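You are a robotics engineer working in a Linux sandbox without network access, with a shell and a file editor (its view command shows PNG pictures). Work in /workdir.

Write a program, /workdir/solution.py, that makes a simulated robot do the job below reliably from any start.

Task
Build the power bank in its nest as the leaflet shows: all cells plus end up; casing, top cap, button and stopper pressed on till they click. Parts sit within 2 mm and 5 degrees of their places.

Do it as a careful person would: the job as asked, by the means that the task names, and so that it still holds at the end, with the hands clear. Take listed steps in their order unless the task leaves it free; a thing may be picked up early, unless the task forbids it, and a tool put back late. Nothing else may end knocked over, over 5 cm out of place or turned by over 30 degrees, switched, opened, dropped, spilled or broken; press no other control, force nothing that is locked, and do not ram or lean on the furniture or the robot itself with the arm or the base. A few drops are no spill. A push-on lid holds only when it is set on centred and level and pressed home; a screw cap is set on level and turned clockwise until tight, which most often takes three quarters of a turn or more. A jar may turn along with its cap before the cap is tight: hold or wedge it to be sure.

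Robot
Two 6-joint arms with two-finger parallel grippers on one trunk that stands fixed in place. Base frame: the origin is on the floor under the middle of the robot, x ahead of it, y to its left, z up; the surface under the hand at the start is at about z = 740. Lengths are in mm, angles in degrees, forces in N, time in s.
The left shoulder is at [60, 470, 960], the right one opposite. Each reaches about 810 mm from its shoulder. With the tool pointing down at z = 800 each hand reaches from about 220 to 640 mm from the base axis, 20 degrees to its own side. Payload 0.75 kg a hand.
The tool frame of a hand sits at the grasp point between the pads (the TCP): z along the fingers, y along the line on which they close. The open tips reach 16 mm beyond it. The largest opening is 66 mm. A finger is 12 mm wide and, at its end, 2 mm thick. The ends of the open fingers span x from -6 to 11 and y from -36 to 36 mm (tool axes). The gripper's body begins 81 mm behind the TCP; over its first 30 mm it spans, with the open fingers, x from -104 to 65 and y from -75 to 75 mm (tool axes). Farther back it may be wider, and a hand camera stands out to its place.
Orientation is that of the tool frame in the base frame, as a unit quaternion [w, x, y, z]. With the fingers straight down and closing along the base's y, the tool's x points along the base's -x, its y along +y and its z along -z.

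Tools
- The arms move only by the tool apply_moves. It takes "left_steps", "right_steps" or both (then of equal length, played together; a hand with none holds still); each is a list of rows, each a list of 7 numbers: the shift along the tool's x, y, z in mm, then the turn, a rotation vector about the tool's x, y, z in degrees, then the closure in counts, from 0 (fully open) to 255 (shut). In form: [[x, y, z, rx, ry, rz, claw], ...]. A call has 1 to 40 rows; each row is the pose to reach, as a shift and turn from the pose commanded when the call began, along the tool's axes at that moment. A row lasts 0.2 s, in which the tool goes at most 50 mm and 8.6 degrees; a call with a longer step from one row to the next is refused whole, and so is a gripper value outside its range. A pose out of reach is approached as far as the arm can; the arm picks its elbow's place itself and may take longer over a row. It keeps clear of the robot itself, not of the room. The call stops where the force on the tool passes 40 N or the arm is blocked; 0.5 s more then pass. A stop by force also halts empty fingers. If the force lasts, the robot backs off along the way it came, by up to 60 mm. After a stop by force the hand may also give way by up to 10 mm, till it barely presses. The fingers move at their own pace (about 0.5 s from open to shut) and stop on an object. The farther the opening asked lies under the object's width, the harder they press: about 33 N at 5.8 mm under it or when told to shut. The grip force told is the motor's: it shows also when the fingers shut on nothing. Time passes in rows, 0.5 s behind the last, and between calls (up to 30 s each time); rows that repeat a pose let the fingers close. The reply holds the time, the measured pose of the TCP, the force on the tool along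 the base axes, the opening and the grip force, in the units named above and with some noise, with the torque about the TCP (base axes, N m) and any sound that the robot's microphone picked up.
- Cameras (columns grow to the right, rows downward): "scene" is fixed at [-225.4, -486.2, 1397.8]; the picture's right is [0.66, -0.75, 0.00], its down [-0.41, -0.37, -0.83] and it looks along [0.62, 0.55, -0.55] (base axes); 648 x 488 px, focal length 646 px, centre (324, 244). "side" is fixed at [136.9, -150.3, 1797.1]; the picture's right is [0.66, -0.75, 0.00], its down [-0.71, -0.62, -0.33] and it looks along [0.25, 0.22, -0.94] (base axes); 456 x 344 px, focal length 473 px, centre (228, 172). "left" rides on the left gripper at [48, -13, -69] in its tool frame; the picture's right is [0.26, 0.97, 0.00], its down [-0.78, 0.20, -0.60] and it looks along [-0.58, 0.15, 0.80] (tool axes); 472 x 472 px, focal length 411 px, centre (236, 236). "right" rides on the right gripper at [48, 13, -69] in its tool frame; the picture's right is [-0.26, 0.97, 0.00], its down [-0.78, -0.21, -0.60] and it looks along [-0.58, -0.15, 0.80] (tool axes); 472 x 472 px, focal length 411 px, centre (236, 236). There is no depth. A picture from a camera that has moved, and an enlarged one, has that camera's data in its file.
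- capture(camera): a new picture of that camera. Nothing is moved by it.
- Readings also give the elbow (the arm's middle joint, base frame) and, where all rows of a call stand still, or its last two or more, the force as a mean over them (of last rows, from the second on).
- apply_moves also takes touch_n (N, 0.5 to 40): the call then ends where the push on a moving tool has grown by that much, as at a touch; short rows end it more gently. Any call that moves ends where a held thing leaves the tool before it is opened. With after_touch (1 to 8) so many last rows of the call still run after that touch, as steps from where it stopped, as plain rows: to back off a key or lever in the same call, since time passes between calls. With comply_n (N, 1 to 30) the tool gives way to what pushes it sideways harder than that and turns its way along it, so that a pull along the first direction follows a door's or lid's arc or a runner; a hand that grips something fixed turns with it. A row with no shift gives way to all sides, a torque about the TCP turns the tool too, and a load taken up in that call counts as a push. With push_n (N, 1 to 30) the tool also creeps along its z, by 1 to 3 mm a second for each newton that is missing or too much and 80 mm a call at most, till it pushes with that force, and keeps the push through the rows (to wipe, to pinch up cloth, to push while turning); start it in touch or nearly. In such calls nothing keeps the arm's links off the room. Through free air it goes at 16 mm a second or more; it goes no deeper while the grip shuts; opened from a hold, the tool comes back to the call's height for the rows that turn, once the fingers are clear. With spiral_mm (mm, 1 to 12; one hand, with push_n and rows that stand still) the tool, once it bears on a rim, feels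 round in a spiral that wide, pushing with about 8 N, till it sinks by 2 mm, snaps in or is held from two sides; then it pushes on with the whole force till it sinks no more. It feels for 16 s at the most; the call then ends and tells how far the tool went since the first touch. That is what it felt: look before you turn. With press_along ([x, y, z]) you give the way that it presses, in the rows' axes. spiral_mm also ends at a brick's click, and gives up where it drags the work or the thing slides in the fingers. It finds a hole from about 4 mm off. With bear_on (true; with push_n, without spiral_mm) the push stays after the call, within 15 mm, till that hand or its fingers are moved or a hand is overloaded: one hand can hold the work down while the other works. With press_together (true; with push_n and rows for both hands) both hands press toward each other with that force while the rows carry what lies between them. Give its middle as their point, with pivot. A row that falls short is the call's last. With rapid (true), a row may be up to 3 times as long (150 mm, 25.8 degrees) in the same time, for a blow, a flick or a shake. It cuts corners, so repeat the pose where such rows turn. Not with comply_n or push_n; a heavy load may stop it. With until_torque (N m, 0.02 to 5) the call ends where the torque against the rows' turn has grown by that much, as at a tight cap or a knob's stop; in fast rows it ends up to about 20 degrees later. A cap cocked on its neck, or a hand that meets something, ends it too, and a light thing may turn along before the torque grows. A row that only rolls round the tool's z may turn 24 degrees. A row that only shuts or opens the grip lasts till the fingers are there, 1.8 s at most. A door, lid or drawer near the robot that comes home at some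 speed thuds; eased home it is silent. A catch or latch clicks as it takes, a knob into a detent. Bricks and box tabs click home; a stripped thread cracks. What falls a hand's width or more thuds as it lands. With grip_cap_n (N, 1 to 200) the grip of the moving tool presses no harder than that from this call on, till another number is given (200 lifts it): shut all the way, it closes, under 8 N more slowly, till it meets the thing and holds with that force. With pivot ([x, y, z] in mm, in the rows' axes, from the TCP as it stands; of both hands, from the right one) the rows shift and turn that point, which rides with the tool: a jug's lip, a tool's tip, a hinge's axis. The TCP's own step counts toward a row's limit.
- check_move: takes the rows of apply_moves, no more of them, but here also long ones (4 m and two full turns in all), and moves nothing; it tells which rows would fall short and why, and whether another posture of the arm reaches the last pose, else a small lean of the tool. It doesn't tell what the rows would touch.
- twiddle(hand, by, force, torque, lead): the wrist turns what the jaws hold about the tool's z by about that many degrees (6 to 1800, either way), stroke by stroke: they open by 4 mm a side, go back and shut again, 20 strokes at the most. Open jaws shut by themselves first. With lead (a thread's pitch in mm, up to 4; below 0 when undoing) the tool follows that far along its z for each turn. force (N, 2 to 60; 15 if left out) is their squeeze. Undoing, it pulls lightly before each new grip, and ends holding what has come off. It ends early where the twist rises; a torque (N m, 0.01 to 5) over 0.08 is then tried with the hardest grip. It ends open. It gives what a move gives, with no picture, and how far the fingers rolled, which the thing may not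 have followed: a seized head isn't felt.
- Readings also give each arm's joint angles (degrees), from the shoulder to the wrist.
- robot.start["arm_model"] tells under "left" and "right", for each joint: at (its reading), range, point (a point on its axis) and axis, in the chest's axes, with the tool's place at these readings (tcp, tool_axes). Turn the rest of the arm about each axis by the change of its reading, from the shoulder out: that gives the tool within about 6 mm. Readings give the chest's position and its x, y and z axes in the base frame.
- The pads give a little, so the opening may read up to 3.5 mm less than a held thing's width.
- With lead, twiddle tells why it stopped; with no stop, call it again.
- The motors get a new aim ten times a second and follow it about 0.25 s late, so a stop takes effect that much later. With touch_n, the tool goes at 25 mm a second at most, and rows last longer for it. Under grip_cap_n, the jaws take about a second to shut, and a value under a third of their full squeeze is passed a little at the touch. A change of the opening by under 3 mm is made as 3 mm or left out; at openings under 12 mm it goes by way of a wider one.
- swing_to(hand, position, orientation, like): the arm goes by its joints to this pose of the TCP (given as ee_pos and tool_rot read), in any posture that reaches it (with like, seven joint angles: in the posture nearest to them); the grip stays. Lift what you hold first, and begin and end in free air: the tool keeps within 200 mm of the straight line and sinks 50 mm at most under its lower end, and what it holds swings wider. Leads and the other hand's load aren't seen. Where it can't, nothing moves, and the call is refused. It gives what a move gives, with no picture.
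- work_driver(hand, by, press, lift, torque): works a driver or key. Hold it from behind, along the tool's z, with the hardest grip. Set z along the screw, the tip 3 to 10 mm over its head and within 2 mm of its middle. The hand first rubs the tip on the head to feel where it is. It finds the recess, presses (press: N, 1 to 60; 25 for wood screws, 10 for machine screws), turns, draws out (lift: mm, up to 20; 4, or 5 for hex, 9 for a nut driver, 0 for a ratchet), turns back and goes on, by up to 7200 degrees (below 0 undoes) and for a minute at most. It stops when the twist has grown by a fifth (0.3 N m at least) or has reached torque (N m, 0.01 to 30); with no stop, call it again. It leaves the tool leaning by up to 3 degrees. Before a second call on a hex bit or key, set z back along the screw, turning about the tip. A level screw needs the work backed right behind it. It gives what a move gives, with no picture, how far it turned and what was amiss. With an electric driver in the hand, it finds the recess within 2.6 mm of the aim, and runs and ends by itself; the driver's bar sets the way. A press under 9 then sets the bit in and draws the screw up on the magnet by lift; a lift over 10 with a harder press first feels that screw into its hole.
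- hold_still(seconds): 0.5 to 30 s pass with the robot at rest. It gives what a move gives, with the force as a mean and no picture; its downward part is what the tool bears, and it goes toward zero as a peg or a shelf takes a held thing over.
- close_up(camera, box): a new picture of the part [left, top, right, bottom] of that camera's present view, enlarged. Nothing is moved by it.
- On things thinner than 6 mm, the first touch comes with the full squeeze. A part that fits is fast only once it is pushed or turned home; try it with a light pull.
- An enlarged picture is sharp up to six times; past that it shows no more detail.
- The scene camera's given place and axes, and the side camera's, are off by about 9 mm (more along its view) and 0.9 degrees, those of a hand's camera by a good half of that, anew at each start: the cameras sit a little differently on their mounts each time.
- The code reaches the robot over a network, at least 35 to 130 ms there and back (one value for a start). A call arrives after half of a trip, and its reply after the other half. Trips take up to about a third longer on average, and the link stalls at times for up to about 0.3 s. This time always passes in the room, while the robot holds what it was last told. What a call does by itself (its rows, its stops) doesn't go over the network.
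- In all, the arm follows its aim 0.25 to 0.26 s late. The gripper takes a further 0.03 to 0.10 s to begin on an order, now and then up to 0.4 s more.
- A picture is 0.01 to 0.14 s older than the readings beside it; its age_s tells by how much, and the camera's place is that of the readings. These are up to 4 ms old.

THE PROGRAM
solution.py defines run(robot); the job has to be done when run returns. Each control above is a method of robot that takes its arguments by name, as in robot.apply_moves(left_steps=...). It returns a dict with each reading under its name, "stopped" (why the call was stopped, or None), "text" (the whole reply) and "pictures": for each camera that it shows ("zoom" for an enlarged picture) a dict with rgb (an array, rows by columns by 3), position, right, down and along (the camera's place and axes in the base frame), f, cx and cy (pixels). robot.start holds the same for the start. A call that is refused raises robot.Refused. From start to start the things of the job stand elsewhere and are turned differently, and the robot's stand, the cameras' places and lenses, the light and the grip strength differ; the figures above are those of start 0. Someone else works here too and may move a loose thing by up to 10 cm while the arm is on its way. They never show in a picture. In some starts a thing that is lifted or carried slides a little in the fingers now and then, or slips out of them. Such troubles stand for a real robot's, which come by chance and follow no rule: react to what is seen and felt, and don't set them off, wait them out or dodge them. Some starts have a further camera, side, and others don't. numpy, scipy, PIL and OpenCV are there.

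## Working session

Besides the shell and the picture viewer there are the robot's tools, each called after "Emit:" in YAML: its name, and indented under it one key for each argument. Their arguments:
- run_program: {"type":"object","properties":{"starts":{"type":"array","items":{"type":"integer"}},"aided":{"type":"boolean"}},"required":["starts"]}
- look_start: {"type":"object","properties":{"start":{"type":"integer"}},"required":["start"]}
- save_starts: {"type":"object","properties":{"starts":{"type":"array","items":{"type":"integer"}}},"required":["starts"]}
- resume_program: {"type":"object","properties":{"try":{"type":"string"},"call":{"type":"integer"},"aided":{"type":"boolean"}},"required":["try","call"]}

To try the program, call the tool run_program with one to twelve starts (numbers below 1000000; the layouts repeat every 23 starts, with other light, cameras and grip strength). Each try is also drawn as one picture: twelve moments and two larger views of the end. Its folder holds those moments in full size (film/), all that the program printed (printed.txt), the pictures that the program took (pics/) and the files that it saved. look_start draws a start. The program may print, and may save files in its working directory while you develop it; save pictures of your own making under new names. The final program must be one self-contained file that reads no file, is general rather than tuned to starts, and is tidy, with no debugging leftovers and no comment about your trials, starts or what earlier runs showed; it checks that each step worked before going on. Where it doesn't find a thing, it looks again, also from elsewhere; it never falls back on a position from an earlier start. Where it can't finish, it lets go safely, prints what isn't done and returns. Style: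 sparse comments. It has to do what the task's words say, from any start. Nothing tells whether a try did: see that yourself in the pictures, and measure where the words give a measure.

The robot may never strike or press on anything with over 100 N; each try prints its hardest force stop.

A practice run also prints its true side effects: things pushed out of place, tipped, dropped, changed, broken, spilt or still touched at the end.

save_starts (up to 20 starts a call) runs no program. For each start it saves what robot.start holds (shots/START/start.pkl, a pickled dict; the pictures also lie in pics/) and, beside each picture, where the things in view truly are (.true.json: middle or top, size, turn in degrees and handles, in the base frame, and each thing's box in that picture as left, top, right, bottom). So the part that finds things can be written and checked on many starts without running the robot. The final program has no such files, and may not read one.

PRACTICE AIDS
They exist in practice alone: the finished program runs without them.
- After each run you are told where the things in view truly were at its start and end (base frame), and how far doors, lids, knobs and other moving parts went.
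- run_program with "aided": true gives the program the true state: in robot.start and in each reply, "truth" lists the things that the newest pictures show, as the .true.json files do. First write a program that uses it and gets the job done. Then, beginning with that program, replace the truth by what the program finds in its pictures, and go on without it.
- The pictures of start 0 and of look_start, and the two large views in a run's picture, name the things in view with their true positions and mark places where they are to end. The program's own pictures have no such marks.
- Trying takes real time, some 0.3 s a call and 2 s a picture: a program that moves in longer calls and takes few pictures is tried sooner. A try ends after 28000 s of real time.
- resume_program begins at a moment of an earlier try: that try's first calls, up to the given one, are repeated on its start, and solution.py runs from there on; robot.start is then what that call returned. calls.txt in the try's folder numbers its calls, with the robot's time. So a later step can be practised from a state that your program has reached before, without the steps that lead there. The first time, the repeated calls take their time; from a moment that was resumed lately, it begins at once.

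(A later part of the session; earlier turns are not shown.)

```bash
cd /workdir; cat src/i_plan.py; cat dev/hooks.py; cat dev/seg.sh dev/sum.sh dev/b.sh
```

```text
# ---------------------------------------------------------------- grasps and room for the hand

REACH = 596.0
TIP = np.array([3.5, 0.0, 16.0])


def box_points(x, y, z, pitch):
    axes = [np.linspace(lo, hi, int(np.ceil((hi - lo) / pitch)) + 1) for lo, hi in (x, y, z)]
    X = np.array(list(itertools.product(*axes)))
    return X[((X == X.min(0)) | (X == X.max(0))).any(1)]


def finger_points(depths, pitch):
    points = []
    for z in depths:
        x0, x1, inner, outer = (np.interp(z, FINGER_SECTIONS[:, 0], column) for column in FINGER_SECTIONS.T[1:])
        points += [box_points((x0, x1), side, (z, z), pitch) for side in ((inner, outer), (-outer - 1e-3, -inner - 1e-3))]
    return np.concatenate(points)


FINGER_ENDS, FINGER_ROOTS = finger_points((16, 11, 5, -2, -10, -19), 7), finger_points((-30, -44, -57), 20)
HAND_BODY = np.concatenate([box_points(*box, 22) for box in (
    ((-22, 35), (-78, 78), (-97, -68)), ((45, 69), (-27, 27), (-89, -67)), ((-112, -55), (-25, 25), (-141, -99)),
    ((-33, 33), (-33, 33), (-210, -120)))])


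# Balls (centre and radius, in the tool frame) that hold the hand; the forearm's are added between elbow and wrist.
HAND_BALLS = np.array([(3, -30, 0, 22), (3, 30, 0, 22), (3, -38, -38, 32), (3, 38, -38, 32), (6, -55, -83, 38), (6, 55, -83, 38),
                       (6, 0, -90, 42), (57, 0, -78, 30), (-83, 0, -120, 44), (0, 0, -150, 50)], float)
BALL_RADII = np.r_[HAND_BALLS[:, 3], np.full(6, 58.0)]


def balls(arm, q):
    T, points, _ = chain(arm.shoulder, q)
    share = np.linspace(0, 1, 6)[:, None]
    return np.concatenate([apply(T, HAND_BALLS[:, :3]), points[..., 2:3, :] * share + points[..., 3:4, :] * (1 - share)], -2)


def between_arms(arm, q, other):
    """The room left between an arm at joint angles q and the other arm as it stands."""
    distance = norm(balls(arm, q)[..., None, :] - balls(other, other.q))
    return (distance - BALL_RADII - BALL_RADII[:, None]).min((-1, -2))


def opened(points, opening):
    return points + np.sign(points[:, 1:2] + 1e-6) * EY * opening / 2


def disc(radius):
    return cv2.getStructuringElement(cv2.MORPH_ELLIPSE, (2 * radius + 1,) * 2)


class Room:
    """Height maps of what the hand has to keep off: a tight one for the fingertips, a wide one for the rest."""

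    def __init__(self, heights, for_tips=None):
        self.tight = cv2.dilate(heights if for_tips is None else for_tips, disc(1))
        self.wide = cv2.dilate(heights, disc(5))

    @staticmethod
    def over(heights, T, points):
        if T.size > 16 * 1500:
            parts = np.array_split(T.reshape(-1, 4, 4), T.size // 16000 + 1)
            return np.concatenate([Room.over(heights, some, points) for some in parts]).reshape(T.shape[:-2])
        X = apply(T.astype(np.float32), points.astype(np.float32))
        return (X[..., 2] - heights[cell_of(X)]).min(-1)

    def for_tips(self, T, opening):
        return self.over(self.tight, T, opened(FINGER_ENDS, opening))

    def for_hand(self, T, opening):
        return self.over(self.wide, T, np.r_[opened(FINGER_ROOTS, opening), HAND_BODY])


def strain(q):
    """A cost for joint angles near the arm's limits; infinite beyond them."""
    reach = np.sqrt(UPPER ** 2 + FOREARM ** 2 + 2 * UPPER * FOREARM * np.cos(np.radians(q[..., 2] - UPPER_LEAN)))
    spare = np.minimum(q - LOWER_LIMIT, UPPER_LIMIT - q)[..., [0, 1, 3, 4, 5]].min(-1)
    cost = (np.maximum(reach - 560, 0) / 36) ** 2 + (np.maximum(20 - spare, 0) / 15) ** 2 + (q[..., 3] / 90) ** 2
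    return np.where((reach < REACH) & (spare > 4) & (q[..., 2] < UPPER_LIMIT[2] - 8), cost, np.inf)


class Grasp:
    """The tool's pose T in the part's frame, the width between the fingers, and how little this grasp is liked."""

    def __init__(self, point, R, bite, width, cost, last=True):
        self.T, self.width, self.cost, self.last = pose(point - R @ (TIP - bite * EZ), R), width, cost, last


# The tool points down and closes along y; a lean about y brings the camera over the part if it is positive.
FACINGS = (DOWN, HALF_TURN @ DOWN)
LEANS = np.arange(-45, 46, 5.0)
# For the long parts: the width, and how far over the underside the fingertips end, in order of liking.
HOLDS = {'bottom cap': (25, (5, 6.5)), 'green plate': (21.7, (-2.2, -3.4, 0.4)), 'black holder': (21.7, (4, 6.5)),
         'orange holder': (21.7, (2.5, 5)), 'red plate': (18.3, (-2, -3, 0.4)),
         'top cap': (29, (3.5, 5.2)), 'casing': (28.4, (64,))}


@functools.cache
def grasps_of(kind):
    grasps = []
    if kind in HOLDS:
        width, feet = HOLDS[kind]
        for facing, lean, along, (rank, foot) in itertools.product(FACINGS, LEANS, (0, -12, 12, -26, 26, -38, 38), enumerate(feet)):
            point = np.array([along, 0, foot + 5 * abs(np.sin(np.radians(lean)))])
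            cost = 0.5 * ((lean - 15) / 35) ** 2 + (along / 22) ** 2 + 0.6 * rank
            cost += (kind in THIN and foot > 0) * (4 + (lean / 20) ** 2)
            grasps.append(Grasp(point, facing @ about(1, lean), 0, width, cost))
    if kind == 'board':
        # The board is held by one of its sockets.
        for facing, lean, (along, width, cost) in itertools.product(FACINGS, LEANS, ((-3, 3.8, 0), (-28, 6.35, 0.8))):
            point = np.array([along, 0, 2.6 + 5 * abs(np.sin(np.radians(lean)))])
            grasps.append(Grasp(point, facing @ about(1, lean), 0, width, cost + 0.5 * ((lean - 15) / 35) ** 2))
    if kind == 'casing':
        # A lying casing is pinched by a short wall, with one finger in its mouth.
        for end, side, facing, (slope, bite) in itertools.product(
                (UPRIGHT, OVER), (-1, 1), FACINGS, ((40, 5.0), (44, 4.2), (49, 3.4), (55, 2.6))):
            for way in (-1, 1):
                R = end @ about(0, way * slope) @ about(2, 90) @ facing
                point = (0, 0, 41) + end @ (54.5 * side, 7.0 * way, 41 - bite)
                grasps.append(Grasp(point, R, 0, 1.1, (5 - bite) / 2, last=False))
    if kind == 'cell':
        for lean, (height, cost) in itertools.product(np.arange(-135, 136, 5.0), ((48, 0), (58, 0.4), (38, 0.5), (16, 1))):
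            grasps.append(Grasp(height * EZ, DOWN @ about(1, lean), 3.5, 18, cost + 0.3 * ((lean - 10) / 45) ** 2 * (abs(lean) < 60)))
    if kind in SMALL:
        ways = [(0, 12.8)] if kind == 'button' else [(0, 10.1), (90, 17.1)]
        for (turn, width), lean, bite in itertools.product(ways, np.arange(-180, 180, 7.5), (2.0, 0.3, -1.2)):
            cost = 0.3 * min(((lean - 10) / 45) ** 2, 1.5) + 0.5 * (2 - bite) + turn / 60
            grasps.append(Grasp(8.6 * EZ, about(2, turn) @ DOWN @ about(1, lean), bite, width, cost))
    return grasps


def twins_of(kind, T):
    """The poses in which a part looks as it does at T and stands the same way up."""
    if not KINDS[kind].is_round:
        return [T @ pose(R=twin) for twin in KINDS[kind].twins if twin[2, 2] > 0]
    if abs(T[2, 2]) > 0.95:
        return list(T @ pose(R=about(2, np.arange(0, 360, 15))))
    level = unit(np.cross(EZ, T[:3, 2]))
    return [pose(T[:3, 3], np.c_[np.cross(y, T[:3, 2]), y, T[:3, 2]]) for y in (level, -level)]


# A part that no square grasp reaches is taken askew (roll, yaw); it lines up with the fingers as they close.
SQUARE = [(0, 0)]
ASKEW = list(itertools.product((0, -7, 7, -14, 14), (0, -10, 10, -20, 20, -30, 30, -42, 42)))
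GAPES = (14, 7)


def skewed(T, roll, yaw):
    pinch = apply(T, TIP[None])[..., 0, :]
    turn = rot(yaw * EZ) @ rot((roll * unit(np.cross(T[..., :3, 1], EZ))).reshape(-1, 3)).reshape(T[..., :3, :3].shape)
    R = turn @ T[..., :3, :3]
    return pose(pinch - R @ TIP + abs(roll) / 7 * EZ, R)


def rate_tool(arm, T, widths, room):
    """The cost of gripping that width at each tool pose, and how far the fingers may open there."""
    cost = np.where((T[..., 2, 2] < -0.45) & (np.abs(T[..., 2, 1]) < 0.45), 8 * T[..., 2, 1] ** 2, np.inf)
    opening, live = np.zeros(cost.shape), np.isfinite(cost)
    if live.any():
        cost[live] += strain(arm.joints(T[live]))
    for failed in arm.shunned:
        cost += 2.5 * (norm(T[..., :3, 3] - failed[:3, 3]) < 20) * (np.sum(T[..., :3, :3] * failed[:3, :3], (-1, -2)) > 2.94)
    for width in np.unique(widths):
        live = np.isfinite(cost) & (widths == width)
        if not live.any():
            continue
        at = T[live]
        back = shifted(at, -22 * at[:, :3, 2])
        hand = np.minimum(room.for_hand(at, width + GAPES[0]), room.for_hand(back, width + GAPES[0]))
        extra = np.where((hand > 3) & np.isfinite(strain(arm.joints(back))), np.maximum(14 - hand, 0) / 10, np.inf)
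        gape, free = np.zeros(len(at)), np.isfinite(extra)
        free[free] = room.for_tips(at[free], width + 2) > 0.3
        for wide in GAPES[::-1]:
            free[free] = np.minimum(room.for_tips(at[free], width + wide), room.for_tips(back[free], width + wide)) > 0.3
            gape[free] = wide
        cost[live] += extra + np.select([gape == GAPES[0], gape > 0], [0, 0.8], np.inf)
        opening[live] = width + gape
    return cost, opening


class Station:
    """A place where a part is or could be put, given by its equivalent poses."""

    def __init__(self, poses, toll=0.0, skews=SQUARE):
        self.ways, self.toll = list(itertools.product(poses, skews)), toll


def swing_toll(mesh, P, T, yaw, room):
    """The cost of what a part at P runs into as it turns to line up with the fingers at the tool poses T."""
    pinch, points = apply(T, TIP[None])[:, 0], box_points(*zip(mesh.lo, mesh.hi), 15)
    swung = np.array([pose(pinch - pinch @ R.T, R) @ P for R in about(2, (yaw / 2, yaw))])
    tight, wide = (-room.over(heights, swung, points).min(0) for heights in (room.tight, room.wide))
    return np.where(tight > 24, np.inf, 0.1 * np.maximum(wide, 0))


def rate_stations(arms, kind, grasps, stations, room):
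    """Notes in each station the best of its ways for each choice of arm and grasp, with cost and opening."""
    ways = [way for station in stations for way in station.ways]
    if len(stations) > 1 and len(ways) * len(grasps) > 60000:
        for some in (stations[::2], stations[1::2]):
            rate_stations(arms, kind, grasps, some, room)
        return
    T = np.array([P for P, _ in ways])[:, None] @ np.array([grasp.T for grasp in grasps])
    widths = np.tile([grasp.width for grasp in grasps], (len(ways), 1)).astype(float)
    toll = np.tile([grasp.cost / 2 for grasp in grasps], (len(ways), 1))
    for k, (P, (roll, yaw)) in enumerate(ways):
        if yaw and SHAPES[kind].hi[0] > 45:
            toll[k] += swing_toll(SHAPES[kind], P, T[k], yaw, room)
        if roll or yaw:
            T[k], widths[k] = skewed(T[k], roll, yaw), widths[k] + abs(yaw) / 2 * (widths[k] > 5)
            toll[k] += (0.5 + (roll / 9) ** 2 + (yaw / 18) ** 2) * (2 if kind in SMALL else 1)
    cost, opening = (np.concatenate(x, 1) for x in zip(*(rate_tool(arm, T, widths, room) for arm in arms)))
    cost += np.tile(toll, len(arms))
    first = 0
    for station in stations:
        own = cost[first:first + len(station.ways)]
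        station.cost, station.way = own.min(0) + station.toll, own.argmin(0)
        station.opening = opening[first + station.way, np.arange(cost.shape[1])]
        first += len(station.ways)


TRANSFER = 2.5


def cheapest_route(start, between, goal, direct=True):
    """The cost and the legs (from, to, choice of arm and grasp) of the best way to the goal."""
    stations = [start, *between, goal]
    cost = np.array([station.cost for station in stations])
    total, routes = np.r_[0, np.full(len(stations) - 1, np.inf)], [[] for _ in stations]
    for turn in range(4):
        holding = total[:-1, None] + cost[:-1]
        if turn:
            holding[0] = np.inf
        arriving = holding.min(0) + cost + TRANSFER
        if not (turn or direct):
            arriving[-1] = np.inf
        before = list(routes)
        for k in np.flatnonzero(arriving.min(1) < total - 1e-6):
            choice = arriving[k].argmin()
            source = holding[:, choice].argmin()
            total[k], routes[k] = arriving[k, choice], before[source] + [(stations[source], stations[k], choice)]
    return total[-1], routes[-1]


def free_spots(heights, area, radius, near, most):
    """Points (x, y, z) on level ground, first those that are near and have that radius free all round."""
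    level = area & (cv2.dilate(heights, disc(1)) - cv2.erode(heights, disc(1)) < 0.5) & (heights < TABLE + 7)
    free = GRID * cv2.distanceTransform(level.astype(np.uint8), cv2.DIST_L2, 5)
    cells = np.argwhere(free[::3, ::3] > min(0.45 * radius, 30)) * 3
    X = np.c_[ORIGIN + GRID * cells, heights[tuple(cells.T)]]
    cost, spots = norm(X[:, :2] - near) + 4 * np.maximum(radius - free[tuple(cells.T)], 0), []
    while len(spots) < most and np.isfinite(cost).any():
        spots.append(X[np.argmin(cost)])
        cost[norm(X - spots[-1]) < 42 + 100 * len(spots) / most] = np.inf
    return spots


def stations_at(kind, spots, heights):
    """All ways in which a part can lie clear of other things at those spots."""
    mesh, stations = SHAPES[kind], []
    margins, points = [cv2.dilate(heights, disc(radius)) for radius in (5, 9)], box_points(*zip(mesh.lo, mesh.hi), 15)
    rests = [ON_SIDE, OVER] if kind in SMALL else {'casing': [about(0, -90)], 'cell': [ON_SIDE]}.get(kind, [])
    for spot, rest in itertools.product(spots, [UPRIGHT, *rests]):
        period = 360 if abs(rest[2, 2]) < 0.5 else 1 if KINDS[kind].is_round else 360 // len(twins_of(kind, ALONE))
        toll = 1.0 * (rest is UPRIGHT and kind in SMALL) + 0.5 * (rest is not UPRIGHT)
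        for yaw in range(0, period, 15):
            T = resting(mesh, about(2, yaw) @ rest, *spot)
            clear, roomy = (margin[cell_of(apply(T, points))].max() < spot[2] + 0.5 for margin in margins)
            if clear:
                stations.append(Station(twins_of(kind, T), toll + 0.7 * (not roomy)))
    return stations


# ------------------------------------------------ dev hooks
import pickle,time,sys,traceback,os,re,resource
np.set_printoptions(precision=2,suppress=True,linewidth=200)
_LOG=open('log.txt','w',buffering=1); _N=[0]; _TRUTH={}; _PIC=[0]; _T0=time.time(); _JOB=[None]; _SIM=[0]
_KIND={'bottom cap':'bottom cap','green contact plate':'green plate','black cell holder':'black holder','round cell':'cell','orange cell holder':'orange holder','red contact plate':'red plate','control board':'board','outer casing':'casing','top cap':'top cap','power button':'button','dust stopper':'stopper'}
def say(*a): print('[%d]'%_N[0],*a,file=_LOG)
class Spy:
    def __init__(s,r): s._r=r; s.start=r.start; s.Refused=r.Refused
    def __getattr__(s,name):
        f=getattr(s._r,name)
        def g(**kw):
            if os.path.exists('/workdir/STOP') or os.path.exists('STOP'): raise KeyboardInterrupt('stop file')
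            try: r=f(**kw)
            finally: _N[0]+=1
            _SIM[0]=r.get('time',_SIM[0])
            if name in('capture','close_up'):
                _TRUTH['now']=r.get('truth',[])
                if re.search('sound|click|thud',r['text']): say('PICTEXT',r['text'][-200:])
            else:
                h=[k[:-6] for k in kw if k.endswith('_steps')] or [kw.get('hand','left')]; o={k:v for k,v in kw.items() if not k.endswith('_steps') and name!='swing_to'}
                extra=[l for l in r['text'].split('\n') if not re.match(r'(time|left_|right_|chest|stops so far|(left|right) joints allow)',l) and l.strip()]
                for a in h[:1]:
                    print('   %d t%.0f %s n%d'%(_N[0],r['time'],a[0],len(kw.get(a+'_steps',[]))),r[a+'_ee_pos'],'F',r[a+'_contact_force'],'w',r[a+'_grip_width'],r[a+'_gripper_force'],o or '',*(['EXTRA',' | '.join(extra)] if extra else []),file=_LOG)
            return r
        return g
def truth_of(kind,X):
    c=[t for t in _TRUTH.get('now',[]) if _KIND.get(t['name'],t['name'])==kind]
    t=min(c,key=lambda t:norm(np.subtract(t['centre'],X)),default=None)
    return t and 'TRUE %s yaw %g tilt %g'%([int(c) for c in t['centre']],t['yaw'],t['tilt']) or ''
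def told(T,mesh):
    return '%s yaw %.1f tilt %.1f'%(apply(T,(mesh.lo+mesh.hi)/2).round(1),np.degrees(np.arctan2(T[1,0],T[0,0])),angle(T[:3,2],EZ))
def _wrap(cls,name,before=None,after=None):
    f=getattr(cls,name)
    def g(self,*a,**k):
        if before: before(self,*a,**k)
        r=f(self,*a,**k)
        if after: after(self,r,*a,**k)
        return r
    setattr(cls,name,g)
def _fit(tag,t,f): say(tag,t.kind,'s%.2f n%d'%(f.score,f.points),'moved',gap(f.T,t.T).round(1),told(f.T,t.mesh),truth_of(t.kind,t.middle()))
_wrap(Table,'locate',after=lambda s,f,t,*a,**k:_fit('locate',t,f))
def _stack(s,found,shots,guides):
    ax=s.things[0].T[:3,:3]; g=np.mean([s.links[s.things.index(t)]@s.mean for t in guides],0)
    say('stack',len(shots),'s%.2f n%d'%(found.mean() if len(found) else 0,len(found)),'guide',(g[:3]@ax).round(1),g[3:].round(1),*['%s %s'%(sh.arm.name[0],np.r_[s.mean[s.number(sh.arm)][:3]@ax,s.mean[s.number(sh.arm)][3:]].round(1)) for sh in shots])
_wrap(Stack,'look',after=_stack)
_wrap(Fitting,'look',after=lambda s,r,*a:s.arm.load and say('LOOK',s.thing.kind,'h',s.height().round(1),'off',(s.axes.T@(apply(s.arm.tool(),s.points())-apply(s.tool_at(0),s.points())).T)[:2,[0,-1]].round(1).tolist()))
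_wrap(Rig,'steer',after=lambda s,r,*a,**k:r>1.5 and say('STEER miss %.1f'%r))
_wrap(Builder,'watch',after=lambda s,r,*a:r or say('NOWATCH'))
_wrap(Builder,'grasp',after=lambda s,r,l:say('GRIPPED',l.arm.width,l.arm.squeeze,'want',l.grasp.width))
_wrap(Fitting,'seen',after=lambda s,off:say('SEEN',s.thing.kind,'z',off[:,2].round(1),'xy',(off@s.axes)[[0,-1],:2].round(1).tolist(),truth_of(s.thing.kind,s.thing.middle())))
_wrap(Fitting,'enter',after=lambda s,r:say('ENTERED',s.thing.kind,s.gate.height,s.height().round(1),'low %.1f'%s.lowest()))
_wrap(Fitting,'lower',after=lambda s,r:say('LOWERED',s.thing.kind,r,s.height().round(1)))
_wrap(Fitting,'press',after=lambda s,r,*a:say('PRESSED',s.thing.kind,s.clicked()))
_wrap(Fitting,'settle',before=lambda s,off:say('SETTLE',s.thing.kind))
_wrap(Fitting,'run',after=lambda s,r:say('BUILT',s.thing.kind,len(s.job.built),'sim %.0f real %.0f cpu %.0f mem %d'%(_SIM[0],time.time()-_T0,time.process_time(),resource.getrusage(0).ru_maxrss/1024)))
_wrap(Rig,'dip',before=lambda s,*a:say('DIP'))
_wrap(Table,'examine',after=lambda s,r,t:(t.kind in(*SMALL,'casing') or t.kind=='cell' and t.T[2,2]<.95) and say('EXAMINED',t.kind,told(t.T,t.mesh),truth_of(t.kind,t.middle())))
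_wrap(Table,'check_poles',after=lambda s,r,t,sh:t.kind=='cell' and say('poles',r,'%.1f'%t.polarity))
_wrap(Table,'take_stock',after=lambda s,r,sh:say('STOCK',len(s.loose),'; '.join('%s %s %.0f'%(t.kind,t.middle().round().astype(int),angle(t.T[:3,2],EZ)) for t in s.loose)))
_wrap(Table,'audit',after=lambda s,r:say('AUDIT',len(s.built)))
_wrap(Builder,'pick',before=lambda s,l:say('PICK',l.thing.kind,l.arm.name,'cost %.1f'%l.cost,'last' if l.last else 'ASIDE %s'%l.end[:3,3].round(),'at',apply(l.grasp.T,TIP).round(1),'z',l.grasp.T[:3,2].round(2),l.opening,l.release))
_wrap(Builder,'abandon',before=lambda s,a:say('ABANDON'))
_wrap(Builder,'put_down',before=lambda s,l:say('PUT',l.thing.kind))
class _P(pickle.Pickler):
    def persistent_id(s,o):
        if isinstance(o,type) and globals().get(o.__name__) is o: return('c',o.__name__)
        if isinstance(o,Spy): return('r',)
        if isinstance(o,Mesh): return('m',next(k for k,v in SHAPES.items() if v is o))
        if isinstance(o,Step): return('s',STEPS.index(o))
        if isinstance(o,np.ndarray) and o.ndim==3 and o.size>2e5: return('z',)
def save(job):
    import gzip; os.makedirs('st',exist_ok=True)
    with gzip.open('st/%04d.pkl'%_N[0],'wb',1) as f: _P(f).dump(job)
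def restore(robot,path):
    import gzip
    class U(pickle.Unpickler):
        def persistent_load(s,p): return {'c':lambda:globals()[p[1]],'r':lambda:robot,'m':lambda:SHAPES[p[1]],'s':lambda:STEPS[p[1]],'z':lambda:None}[p[0]]()
    job=_JOB[0]=U(gzip.open(path)).load(); _N[0]=int(path[-8:-4])
    if robot: job.rig.take(robot.start)
    for t in job.built: t.T=job.seat(t.step)
    return job
_advance=Builder.advance
import ctypes; _libc=ctypes.CDLL('libc.so.6')
def advance(self):
    save(self); _libc.malloc_trim(0)
    try: _advance(self)
    except Exception as e:
        say('TROUBLE',repr(e),'in',[f.name for f in traceback.extract_tb(e.__traceback__) if f.name not in('g','advance')][-4:])
        if not isinstance(e,Trouble): say('BUG',traceback.format_exc())
        _N.append(0)
        if len(_N)>MAXTROUBLE or not isinstance(e,Trouble) and len(_N)>3: raise KeyboardInterrupt('too many troubles')
        raise
Builder.advance=advance; MAXTROUBLE=12
def _keep(self,s,arm,X=None):
    os.makedirs('shots',exist_ok=True); job=_JOB[0]
    pickle.dump(dict(rgb=cv2.imencode('.png',s.rgb)[1],f=s.f,centre=s.centre,T=s.T,arm=arm.name,trims=[a.trim for a in self.arms],balance=s.balance,fingers=[[T for m,T in a.fingers()] for a in self.arms],truth=_TRUTH.get('now'),
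        things=[(t.kind,t.T) for t in job.loose+job.built+job.furniture],load=[(a.load.kind,a.tool()@a.grasp) for a in self.arms if a.load]),open('shots/%04d.pkl'%_N[0],'wb'))
_wrap(Rig,'shot',after=_keep)
_wrap(Builder,'__init__',after=lambda s,r,robot:_JOB.__setitem__(0,s))
_run=run
def run(robot):
    _guard(LIMIT); robot=Spy(robot)
    try:
        if robot.start['time']>0:
            job=restore(robot,next(p for p in open('/workdir/dev/RESUME').read().split() if '_'+os.getcwd().split('_')[-1]+'/' in p)); job.build(); job.finish(); print(job.doubts,[s.kind for s in job.steps_left()])
        else: _run(robot)
    except KeyboardInterrupt as e: print('aborted',e)
    say('END',len(_JOB[0].built),'sim %.0f real %.0f'%(_SIM[0],time.time()-_T0))
LIMIT=2200
#!/bin/bash
# seg.sh RUN START FROM TO [all]
awk -v a=$3 -v b=$4 -v all=$5 '{n=$1; gsub(/[\[\]]/,"",n); if(n+0>=a && n+0<=b && (all!="" || $1 ~ /^\[/)) print}' /workdir/runs/$1_start$2/log.txt | sed 's/  */ /g' | cut -c1-${W:-170}
#!/bin/bash
for d in /workdir/runs/$1_start${2:-*}; do [ -d $d ] && echo "== $(basename $d)" && grep -E "BUILT|TROUBLE|ABANDON|END|NOWATCH|SETTLE|BUG" $d/log.txt | sed "s/in \[.*, '\([a-z_]*\)', '\([a-z_]*\)'\]/\1.\2/; s/the arm was stopped: stopped in/STOP/" | cut -c1-${W:-130} | awk '{ if ($2=="BUILT") printf "%s%s ", $1,substr($3,1,3); else if ($2=="SETTLE"||$2=="NOWATCH"||$2=="ABANDON") printf "%s%s ", $1,$2; else printf "\n   %s\n", $0 }' | grep -v '^$' | head -${N:-20}; done
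#!/bin/bash
cd /workdir; rm -f STOP; dev/build.sh src/*.py dev/guard.py dev/hooks.py "$@"
```

```bash
cd /workdir; dev/sum.sh 035 44; W=190 dev/seg.sh 035 44 120 330 | grep -v DIP | head -110
```

```text
== 035_start44
[112]bot 
   [158] TROUBLE Lost('the bottom cap is not in its place') line_up.look
[160]ABANDON 
   [188] TROUBLE Lost('the green plate is not where it was') in ['choose', 'lose']
   [234] TROUBLE Lost('the green plate is not where it was') grasp.lose
   [258] TROUBLE Lost('the green plate is not where it was') in ['choose', 'lose']
   [393] TROUBLE Trouble('the green plate does not go in') put_in.enter
[395]ABANDON 
   [423] TROUBLE Lost('the green plate is not where it was') in ['choose', 'lose']
[546]gre [577]bla [614]cel [648]cel [681]cel [727]cel [761]cel [793]ora [832]red [874]boa 
   [960] END 11 sim 1341 real 2200
[123] GRIPPED 21.6 5.2 want 21.7
[125] locate green plate s0.83 n384 moved [ 0.5 0.3 0.6 0.2 -2.1 -0.3] [333.4 390.3 779.5] yaw -78.9 tilt 3.0 TRUE [338, 387, 780] yaw -79 tilt 4
[128] locate green plate s0.64 n382 moved [-0. -0.1 0.4 -0.4 -1.1 -0.1] [472. 128.7 791.2] yaw 90.7 tilt 8.9 TRUE [475, 125, 791] yaw 90 tilt 9
[128] stack 1 s0.40 n189 guide [ 0.1 -0.1 -0. ] [ 0. -0.1 0.5] l [0.1 0.6 0.4 0.1 0.1 0. ]
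[128] LOOK green plate h [28.1 27.8] off [[-0.7, -0.8], [34.5, 34.5]]
[133] locate green plate s0.53 n859 moved [ 0.1 0. -0. 0.5 1.5 0. ] [437.7 130.2 775.1] yaw 90.7 tilt 10.0 TRUE [440, 127, 775] yaw 90 tilt 10
[133] stack 2 s0.42 n621 guide [ 0.3 -0.2 -0.2] [ 0.1 -0.4 0.4] l [0. 0.6 0.6 0.2 0.1 0. ] r [-0.1 -0.6 0.6 0.2 0.1 -0. ]
[133] LOOK green plate h [11. 11.9] off [[-2.6, -2.6], [0.2, 0.3]]
[144] STEER miss 1.9
[147] locate green plate s0.43 n852 moved [-0.5 1.3 -1.2 -0.8 0.2 0.4] [432.7 130. 766. ] yaw 96.3 tilt 7.9 TRUE [435, 126, 766] yaw 96 tilt 7
[147] stack 2 s0.37 n586 guide [ 0.4 -0.4 -0.3] [ 0.1 -0.7 0.3] l [-0.9 0.4 0.2 0.1 0. 0. ] r [ 0. -0.6 0.7 0.1 0.1 -0.1]
[147] LOOK green plate h [4. 4.4] off [[-3.3, -1.2], [0.5, 0.6]]
[150] STEER miss 2.1
[156] STEER miss 3.1
[158] locate green plate s0.45 n831 moved [ 0.3 0.1 1. -1.6 -3.3 0.6] [436.2 127.5 766.1] yaw 91.9 tilt 7.6 TRUE [439, 124, 766] yaw 91 tilt 6
[158] stack 2 s0.08 n526 guide [ 0.5 -0.3 -0.4] [ 0.2 -0.7 0.3] l [-0.5 0.5 0.4 -0.1 0.1 0.1] r [ 0.1 -0.7 0.6 0. 0.1 -0.1]
[158] TROUBLE Lost('the bottom cap is not in its place') in ['enter', 'lower', 'line_up', 'look']
[160] locate green plate s0.61 n361 moved [-0. 0. -0. 0.5 -0.3 -0.1] [436.6 125.9 790. ] yaw 91.9 tilt 7.3 TRUE [440, 123, 791] yaw 91 tilt 6
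[160] ABANDON
[169] AUDIT 1
[188] STOCK 14 green plate [379 252 741] 1; red plate [456 -91 754] 0; cell [330 -61 779] 0; cell [ 359 -101 779] 1; board [401 -92 758] 0; cell [ 575 -131 773] 0; cell [ 585 -206 770] 1; ce
[188] TROUBLE Lost('the green plate is not where it was') in ['choose', 'lose']
[192] AUDIT 1
[211] STOCK 14 red plate [456 -91 754] 0; cell [ 359 -101 779] 1; cell [330 -61 779] 0; cell [ 585 -206 770] 1; top cap [ 349 -184 751] 2; cell [ 575 -131 773] 0; board [401 -92 758] 0; butt
[211] PICK green plate left cost 10.8 last at [38. 0. 0.8] z [-0.09 0. -1. ] 35.7 35.7
[214] locate green plate s0.85 n600 moved [-0.3 -0.2 0.1 1.3 -0.2 0.6] [378.7 251.6 741.1] yaw -87.8 tilt 1.4 TRUE [382, 249, 741] yaw 91 tilt 0
[226] STEER miss 2.3
[234] TROUBLE Lost('the green plate is not where it was') in ['pick', 'grasp', 'lose']
[239] AUDIT 1
[258] STOCK 14 red plate [456 -91 754] 0; cell [ 575 -131 773] 0; cell [330 -61 779] 0; cell [ 359 -101 779] 1; cell [ 585 -206 770] 1; cell [485 -2 778] 1; board [401 -92 758] 0; orange hol
[258] TROUBLE Lost('the green plate is not where it was') in ['choose', 'lose']
[263] AUDIT 1
[282] STOCK 14 red plate [456 -91 754] 0; cell [ 585 -206 770] 1; cell [330 -61 779] 0; cell [ 359 -101 779] 1; cell [ 575 -131 773] 0; board [401 -92 758] 0; stopper [459 286 746] 0; black 
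[282] PICK green plate left cost 7.8 last at [0. 0. 0.4] z [ 0. 0. -1.] 35.7 35.7
[285] locate green plate s0.55 n570 moved [-0. -1.2 -0.2 -1. -0.9 0.4] [376.4 271.4 741.8] yaw 90.5 tilt 1.8 TRUE [381, 249, 741] yaw 90 tilt 0
[296] GRIPPED 23.4 3.7 want 21.7
[298] locate green plate s0.55 n370 moved [-0.5 -0.2 -0.4 0.2 -1.7 -0.3] [373.4 269.2 769.4] yaw 90.2 tilt 2.6 TRUE [378, 246, 770] yaw 90 tilt 0
[301] locate green plate s0.63 n369 moved [-0.1 -0. -0. 0.1 -2.1 0.4] [469.7 130.7 790.2] yaw -89.2 tilt 8.6 TRUE [472, 147, 788] yaw -90 tilt 9
[301] stack 1 s0.57 n224 guide [-0. -0.1 -0. ] [-0. -0.1 0.1] l [ 0.2 -0.4 0.4 0. 0.1 0.1]
[301] LOOK green plate h [27.2 27.8] off [[-2.0, -2.1], [32.2, 32.2]]
[306] locate green plate s0.46 n882 moved [ 0. -0.1 -0.1 -0.3 -0.1 -0.1] [437.3 128.6 776.3] yaw -89.2 tilt 9.3 TRUE [440, 146, 773] yaw -90 tilt 9
[306] stack 2 s0.48 n649 guide [ 0.2 -0.3 -0.2] [ 0. -0.3 0.2] l [ 0.1 -0.3 0.7 -0. -0.1 0.1] r [ 0.8 -0.7 0.8 0.1 0.3 -0.1]
[306] LOOK green plate h [13.1 12.9] off [[-0.3, -0.3], [-0.2, -0.2]]
[312] locate green plate s0.45 n848 moved [ 0. -0. 0.1 4.1 0.5 0. ] [435.6 127.9 766. ] yaw -90.6 tilt 4.3 TRUE [438, 145, 765] yaw -91 tilt 4
[312] stack 2 s0.40 n554 guide [ 0.2 -0.2 -0.2] [ 0. -0.5 0.4] l [ 0.3 -0. 0.8 -0. -0.2 0.1] r [ 0.8 -1.1 1. 0.1 0.3 -0.2]
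[312] LOOK green plate h [7.5 7. ] off [[-0.6, 0.0], [-0.4, -0.4]]
[316] locate green plate s0.47 n850 moved [-0.1 0.1 0.1 0.1 0.1 -0. ] [436.1 127.3 772.1] yaw -90.6 tilt 4.3 TRUE [439, 145, 771] yaw -91 tilt 4
[316] stack 2 s0.46 n554 guide [ 0.2 -0.2 -0.2] [ 0.1 -0.5 0.4] l [ 0.2 -0.1 0.8 -0.1 -0.2 0.1] r [ 0.8 -1.3 1.1 0.1 0.4 -0.2]
[316] LOOK green plate h [13.5 13. ] off [[0.0, 0.6], [0.2, 0.2]]
[324] locate green plate s0.46 n847 moved [ 0.1 -0.1 -0.2 3.4 0.9 -0.2] [435.4 127. 767. ] yaw -90.9 tilt 5.3 TRUE [438, 144, 765] yaw -91 tilt 5
[324] stack 2 s0.39 n534 guide [ 0.1 -0.3 -0.2] [ 0. -0.7 0.2] l [ 0.1 -0.2 0.6 -0. -0.2 0.1] r [ 0.8 -1.2 1.2 0.1 0.5 -0.2]
[324] LOOK green plate h [7.6 7.1] off [[0.5, 1.1], [-0.4, -0.5]]
[328] locate green plate s0.45 n843 moved [-0. 0.1 0.2 0.2 -0.1 0. ] [434.9 128. 770.9] yaw -90.9 tilt 5.0 TRUE [438, 145, 769] yaw -92 tilt 5
[328] stack 2 s0.40 n521 guide [ 0.1 -0.3 -0.2] [ 0. -0.7 0.3] l [ 0.1 -0.4 0.6 -0. -0.2 0. ] r [ 0.8 -1.5 1.2 0.1 0.5 -0.3]
[328] LOOK green plate h [11.7 11.1] off [[-0.5, 0.2], [-0.8, -0.8]]
```

```bash
cd /workdir; cat dev/v.py | head -40; W=190 dev/seg.sh 035 44 133 159 all | cut -c1-150; OMP_NUM_THREADS=1 timeout 200 python3 dev/v.py 035_start44 "bottom cap" 146,147,157,158 480 2
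```

```text
import sys; sys.path.insert(0,'/workdir/dev')
from lib import *
run=sys.argv[1]; kinds=sys.argv[2].split(','); calls=[int(c) for c in sys.argv[3].split(',')]; size=int(sys.argv[4]) if len(sys.argv)>4 else 480
ims=[]
for c in calls:
    v=rec(run,c); B=[(SHAPES[k],v.near(k)) for k in kinds]
    O=[(SHAPES[k],T) for k,T in v.all if k not in('leaflet','box','narrow mat','riser') and all(T is not b[1] for b in B) and norm(T[:3,3]-B[0][1][:3,3])<130]+v.fingers()
    ims.append(label(overlay(v,B,O,size=size,pad=25),'%d %s'%(c,v.d['arm'])))
sheet(ims,int(sys.argv[5]) if len(sys.argv)>5 else 2)
[133] locate green plate s0.53 n859 moved [ 0.1 0. -0. 0.5 1.5 0. ] [437.7 130.2 775.1] yaw 90.7 tilt 10.0 TRUE [440, 127, 775] yaw 90 tilt 10
[133] stack 2 s0.42 n621 guide [ 0.3 -0.2 -0.2] [ 0.1 -0.4 0.4] l [0. 0.6 0.6 0.2 0.1 0. ] r [-0.1 -0.6 0.6 0.2 0.1 -0. ]
[133] LOOK green plate h [11. 11.9] off [[-2.6, -2.6], [0.2, 0.3]]
 134 t260 l n4 [435.8, 124.6, 783.9] F [5.9, -4.8, -3.2] w 21.6 5.5 
 135 t261 l n1 [435.3, 124.8, 783.7] F [0.3, 0.1, -0.3] w 21.6 5.6 
 136 t262 l n1 [434.9, 124.4, 783.6] F [0.1, -1.1, -0.7] w 21.6 5.2 
 137 t263 l n1 [435.3, 124.8, 783.8] F [-2.0, -0.5, -1.2] w 21.6 5.8 
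 138 t263 l n1 [435.0, 124.4, 783.8] F [0.0, -0.5, -0.3] w 21.6 5.0 
 139 t264 l n1 [434.6, 124.7, 783.8] F [-1.5, 1.7, -0.3] w 21.6 4.8 
 140 t265 l n1 [434.4, 123.9, 783.7] F [4.0, -4.1, -0.3] w 21.6 5.2 
 141 t266 l n1 [434.4, 123.9, 783.7] F [0.9, -1.8, -0.2] w 21.6 5.6 
 142 t267 l n1 [434.4, 124.0, 783.7] F [1.1, -1.0, 0.5] w 21.6 5.4 
 143 t267 l n1 [434.4, 124.0, 783.7] F [2.8, -1.4, -0.9] w 21.6 5.7 
 144 t268 l n1 [434.2, 123.7, 783.6] F [1.0, -1.1, -0.1] w 21.6 5.5 
[144] STEER miss 1.9
[144] DIP
 145 t270 l n4 [433.6, 124.1, 779.1] F [-1.6, 2.2, 2.4] w 21.6 4.8 
[147] locate green plate s0.43 n852 moved [-0.5 1.3 -1.2 -0.8 0.2 0.4] [432.7 130. 766. ] yaw 96.3 tilt 7.9 TRUE [435, 126, 766] yaw 96 tilt 7
[147] stack 2 s0.37 n586 guide [ 0.4 -0.4 -0.3] [ 0.1 -0.7 0.3] l [-0.9 0.4 0.2 0.1 0. 0. ] r [ 0. -0.6 0.7 0.1 0.1 -0.1]
[147] LOOK green plate h [4. 4.4] off [[-3.3, -1.2], [0.5, 0.6]]
 148 t271 l n1 [433.1, 124.8, 777.5] F [2.4, -1.4, -0.9] w 21.6 5.3 
 149 t272 l n1 [431.9, 123.8, 777.5] F [0.7, -0.1, -0.5] w 21.6 5.3 
 150 t272 l n1 [432.0, 123.9, 777.5] F [0.0, 0.4, -0.4] w 21.6 5.3 
[150] STEER miss 2.1
 151 t273 l n1 [436.6, 122.3, 778.1] F [-3.4, 2.5, 0.8] w 21.8 5.9 
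 152 t274 l n1 [436.7, 122.2, 778.2] F [-5.5, 6.2, 0.6] w 21.8 6.2 
 153 t275 l n1 [436.8, 122.0, 778.2] F [-1.0, 1.4, 1.4] w 21.8 5.9 
 154 t276 l n1 [436.8, 122.0, 778.1] F [-2.6, 2.8, 1.3] w 21.8 5.5 
 155 t276 l n1 [436.8, 122.0, 778.1] F [-3.0, 3.8, 2.7] w 21.8 5.9 
 156 t277 l n1 [436.8, 122.0, 778.0] F [-3.5, 3.5, 1.5] w 21.8 6.0 
[156] STEER miss 3.1
[158] locate green plate s0.45 n831 moved [ 0.3 0.1 1. -1.6 -3.3 0.6] [436.2 127.5 766.1] yaw 91.9 tilt 7.6 TRUE [439, 124, 766] yaw 91 tilt 6
[158] stack 2 s0.08 n526 guide [ 0.5 -0.3 -0.4] [ 0.2 -0.7 0.3] l [-0.5 0.5 0.4 -0.1 0.1 0.1] r [ 0.1 -0.7 0.6 0. 0.1 -0.1]
[158] TROUBLE Lost('the bottom cap is not in its place') in ['enter', 'lower', 'line_up', 'look']
 159 t279 l n5 [437.7, 121.1, 802.2] F [0.7, 0.1, -4.1] w 21.6 5.2 
```

View /workdir/tmp/m1.png

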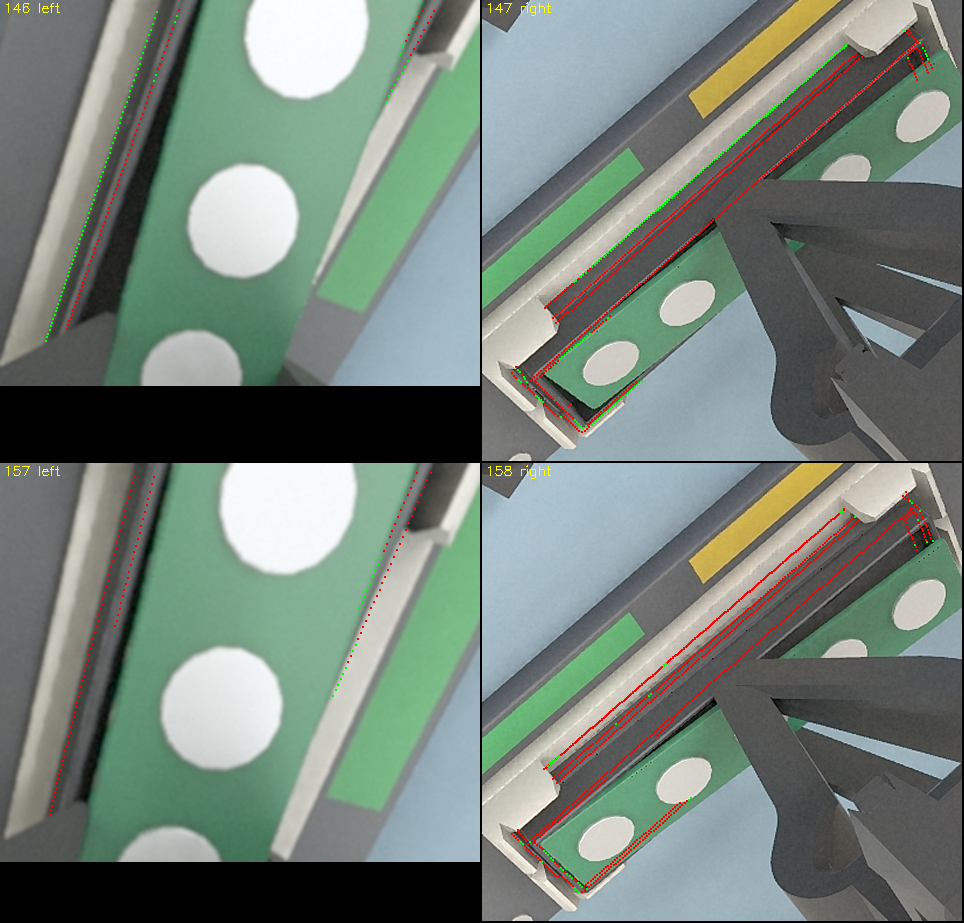

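```bash
cd /workdir; W=150 dev/seg.sh 035 44 874 960 | grep -v -E "DIP|locate" | head -40; dev/sum.sh 035 63;  W=170 dev/seg.sh 035 63 490 537 | grep -v DIP | head -40
```

```text
[874] stack 2 s0.42 n407 guide [-0.7 0.4 -0.1] [-0.1 0.2 0.8] l [-0.6 -0.5 0.8 0. -0. 0.1] r [ 0.4 0.3 0.2 0. -0. -0.1]
[874] SEEN board z [0.2 0.4 0.2 0.4] xy [[-0.3, -0.1], [-0.3, -0.4]] TRUE [440, 126, 829] yaw -89 tilt 0
[874] BUILT board 11 sim 1233 real 1973 cpu 218 mem 281
[874] PICK casing left cost 7.9 ASIDE [312. 236. 740.] at [-54.5 7. 79.4] z [ 0. 0.82 -0.57] 15.1 15.1
[882] GRIPPED 0.9 32.6 want 1.1
[884] PUT casing
[892] PICK casing left cost 2.5 last at [ 0. 0. 64.9] z [-0.17 0. -0.98] 42.4 42.4
[901] GRIPPED 28.2 33.0 want 28.4
[906] stack 1 s0.00 n0 guide [-0. 0.1 0. ] [-0. -0. -0.1] l [ 0.2 0.4 -0.1 0. -0. 0. ]
[906] LOOK casing h [100.5 100.4 98.7 98.6] off [[-0.6, -0.2], [34.7, 33.0]]
[911] stack 2 s0.46 n372 guide [-0.6 -0.2 0.1] [-0.1 -0.2 0.5] l [-0.1 0.3 -0.1 0.1 0.1 -0. ] r [ 0.3 0.4 0.1 0.2 -0. -0.1]
[911] LOOK casing h [84.5 84.7 87.3 87.5] off [[0.0, -0.5], [-2.3, -0.4]]
[917] stack 2 s0.31 n208 guide [-0.8 -0.2 0.2] [-0.1 -0.2 0.5] l [-0.1 0.4 -0.2 0.2 0.1 0. ] r [ 0.4 0.2 0.2 0.2 0. -0. ]
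[917] LOOK casing h [66.3 66.7 66.5 67. ] off [[-1.1, -1.2], [-1.3, -0.8]]
[917] ENTERED casing 73 [66.3 66.7 66.5 67. ] low 0.0
[924] stack 2 s0.35 n145 guide [-0.6 -0.6 0.1] [-0.1 -0.3 0.1] l [-0.2 0.6 0.3 0.2 0.2 -0. ] r [ 0.4 0.1 0.2 0.2 0. -0. ]
[924] LOOK casing h [16.9 17. 17.2 17.3] off [[-0.4, -0.5], [-0.5, 0.1]]
[929] stack 2 s0.34 n162 guide [-0.6 -0.9 0.1] [-0.1 -0.4 -0.1] l [-0.3 0.8 0.5 0.3 0.2 -0.1] r [0.4 0. 0.3 0.2 0. 0. ]
[929] LOOK casing h [7.1 7.6 7.5 8.1] off [[-0.7, -0.7], [-1.9, -2.1]]
[929] ENTERED casing 13.6 [7.1 7.6 7.5 8.1] low 0.0
[942] stack 2 s0.37 n299 guide [-0.2 -1.1 -0.2] [-0. -0.4 -0.3] l [-0.2 0.7 0.5 0.3 0.2 -0.1] r [ 0.4 -0. 0.3 0.2 0. -0. ]
[942] LOOK casing h [5.8 6.1 2.9 3.1] off [[-0.8, -0.6], [0.5, -0.2]]
[945] stack 2 s0.44 n381 guide [-0.1 -1.1 -0.2] [-0. -0.4 -0.2] l [-0.2 1. 0.5 0.3 0.3 -0.1] r [ 0.5 -0.1 0.3 0.2 0. -0. ]
[945] LOOK casing h [14.4 14.7 11.7 12. ] off [[-0.8, -0.5], [0.7, 0.0]]
[956] stack 2 s0.29 n295 guide [-0.1 -1.7 -0.1] [-0. -0.4 -0.1] l [-0.2 0.5 0.4 0.4 0.2 -0.1] r [ 0.5 -0. 0.3 0.2 0. 0. ]
[956] LOOK casing h [2.8 2.9 6.6 6.7] off [[0.8, 0.8], [0.2, 0.5]]
[959] stack 2 s0.39 n387 guide [ 0.1 -1.4 -0.3] [ 0. -0.5 -0.1] l [-1. 0.7 0.3 0.3 0.2 -0.1] r [ 0.5 -0.1 0.3 0.2 -0. 0. ]
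[959] LOOK casing h [10.6 10.8 15.3 15.5] off [[0.1, 0.0], [-0.7, -0.1]]
[960] END 11 sim 1341 real 2200
== 035_start63
[86]bot [127]gre [179]bla [211]cel [247]cel [279]cel [325]cel [369]cel [402]ora 
   [534] TROUBLE Lost('the orange holder is not in its place') enter.look
   [691] TROUBLE Trouble('the red plate does not go in') put_in.enter
[693]ABANDON 
   [732] TROUBLE Trouble('STOP row 5 (left hand): the held thing left the tool; the commanded pose is now the measured one') follow.s
   [733] TROUBLE Lost('the red plate has slipped out') in ['deliver']
[772]ABANDON 
   [804] TROUBLE Lost('the red plate is not where it was') in ['choose', 'lose']
   [917] END 9 sim 1228 real 2200
[493] locate red plate s0.53 n828 moved [-0.1 0.2 3.1 0.2 0.6 0.1] [491.1 125.6 842.3] yaw -89.5 tilt 2.3 TRUE [493, 129, 842] yaw -89 tilt 2
[493] stack 2 s0.50 n378 guide [-0.5 1. 0.1] [-0.1 -0.3 0. ] r [-0.2 -0.4 -0.1 -0.1 -0.2 -0. ] l [ 0.2 0.2 -0.1 0. 0. -0. ]
[493] LOOK red plate h [20. 20.6 17.9 18.4] off [[-2.3, -2.5], [1.7, 2.6]]
[507] locate red plate s0.53 n822 moved [-0.2 -0.1 -2. 1.4 -0.2 0.1] [488.8 124.5 827.6] yaw -90.1 tilt 1.5 TRUE [491, 126, 827] yaw -90 tilt 1
[507] stack 2 s0.56 n214 guide [0.3 1.1 0.1] [-0. -0.3 -0.2] r [-0.2 -0.3 -0.2 -0.2 -0.2 -0. ] l [ 0.2 0.2 -0.1 0. -0. -0. ]
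[507] LOOK red plate h [6. 6. 3.3 3.3] off [[-1.1, -1.2], [-0.5, -0.1]]
[511] locate red plate s0.51 n827 moved [-0.1 -0.3 -0.5 -0.1 -0.1 0. ] [490.5 123.7 835.7] yaw -90.0 tilt 1.7 TRUE [493, 126, 835] yaw -90 tilt 2
[511] stack 2 s0.44 n378 guide [0.2 1.1 0.1] [-0.1 -0.4 -0. ] r [-0.1 -0.4 -0.2 -0.2 -0.2 -0. ] l [ 0.3 0.2 -0.1 0.1 -0. -0. ]
[511] LOOK red plate h [14.1 14.2 11.4 11.5] off [[-1.2, -1.3], [1.2, 1.4]]
[518] locate red plate s0.56 n816 moved [ 0.2 0.3 0.5 0.3 -0.3 -0.2] [489.3 121.9 827. ] yaw -90.2 tilt 0.6 TRUE [491, 125, 827] yaw -90 tilt 1
[518] stack 2 s0.50 n258 guide [1.1 1.1 0.2] [ 0.2 -0.3 -0.8] r [-0.1 -0.1 -0.3 -0.2 -0.2 0. ] l [ 0.3 0.2 -0.2 0.1 -0. -0. ]
[518] LOOK red plate h [4.6 4.5 3.9 3.7] off [[-0.3, -0.5], [-0.8, 0.5]]
[522] locate red plate s0.57 n825 moved [-0.1 0.4 -0. 0.1 0.1 0.1] [486.9 119.7 827.8] yaw -90.0 tilt 0.5 TRUE [489, 123, 829] yaw -90 tilt 1
[522] stack 2 s0.44 n192 guide [1.1 1.1 0.2] [ 0.2 -0.4 -0.7] r [-0.1 -0.4 -0.3 -0.2 -0.2 0. ] l [ 0.3 0.2 -0.2 0.1 -0. -0. ]
[522] LOOK red plate h [5.3 5. 5.1 4.8] off [[2.1, 1.8], [-3.4, -1.9]]
[530] locate red plate s0.51 n825 moved [ 0.1 -0.2 -0.1 -0.3 0.4 -0.1] [491.4 122.4 830. ] yaw -91.3 tilt 0.7 TRUE [493, 125, 830] yaw -91 tilt 1
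[530] stack 2 s0.38 n260 guide [1.2 2.6 0.3] [ 0.2 0. -0.9] r [-0.1 -0.5 -0.3 -0.2 -0.2 0. ] l [ 0.3 0.2 -0.2 0.1 -0. -0. ]
[530] LOOK red plate h [7.4 7.4 6.5 6.5] off [[-0.9, -0.8], [1.0, 0.4]]
[534] locate red plate s0.59 n825 moved [-0.1 -0.2 0. 0.1 -0. 0.1] [492.8 122.8 837.3] yaw -91.0 tilt 1.2 TRUE [495, 125, 837] yaw -91 tilt 1
[534] stack 2 s0.09 n368 guide [1.2 2.7 0.1] [ 0.3 0.3 -0.9] r [-0.1 -0.4 -0.3 -0.2 -0.2 0. ] l [ 0.4 0.2 -0.2 0.1 -0. -0. ]
[534] TROUBLE Lost('the orange holder is not in its place') in ['run', 'put_in', 'enter', 'look']
[536] locate red plate s0.66 n292 moved [ 0. 0.4 0.2 1.6 -0.5 -0.1] [494.4 123.5 869. ] yaw -91.2 tilt 3.6 TRUE [496, 126, 868] yaw -91 tilt 2
[536] PUT red plate
```

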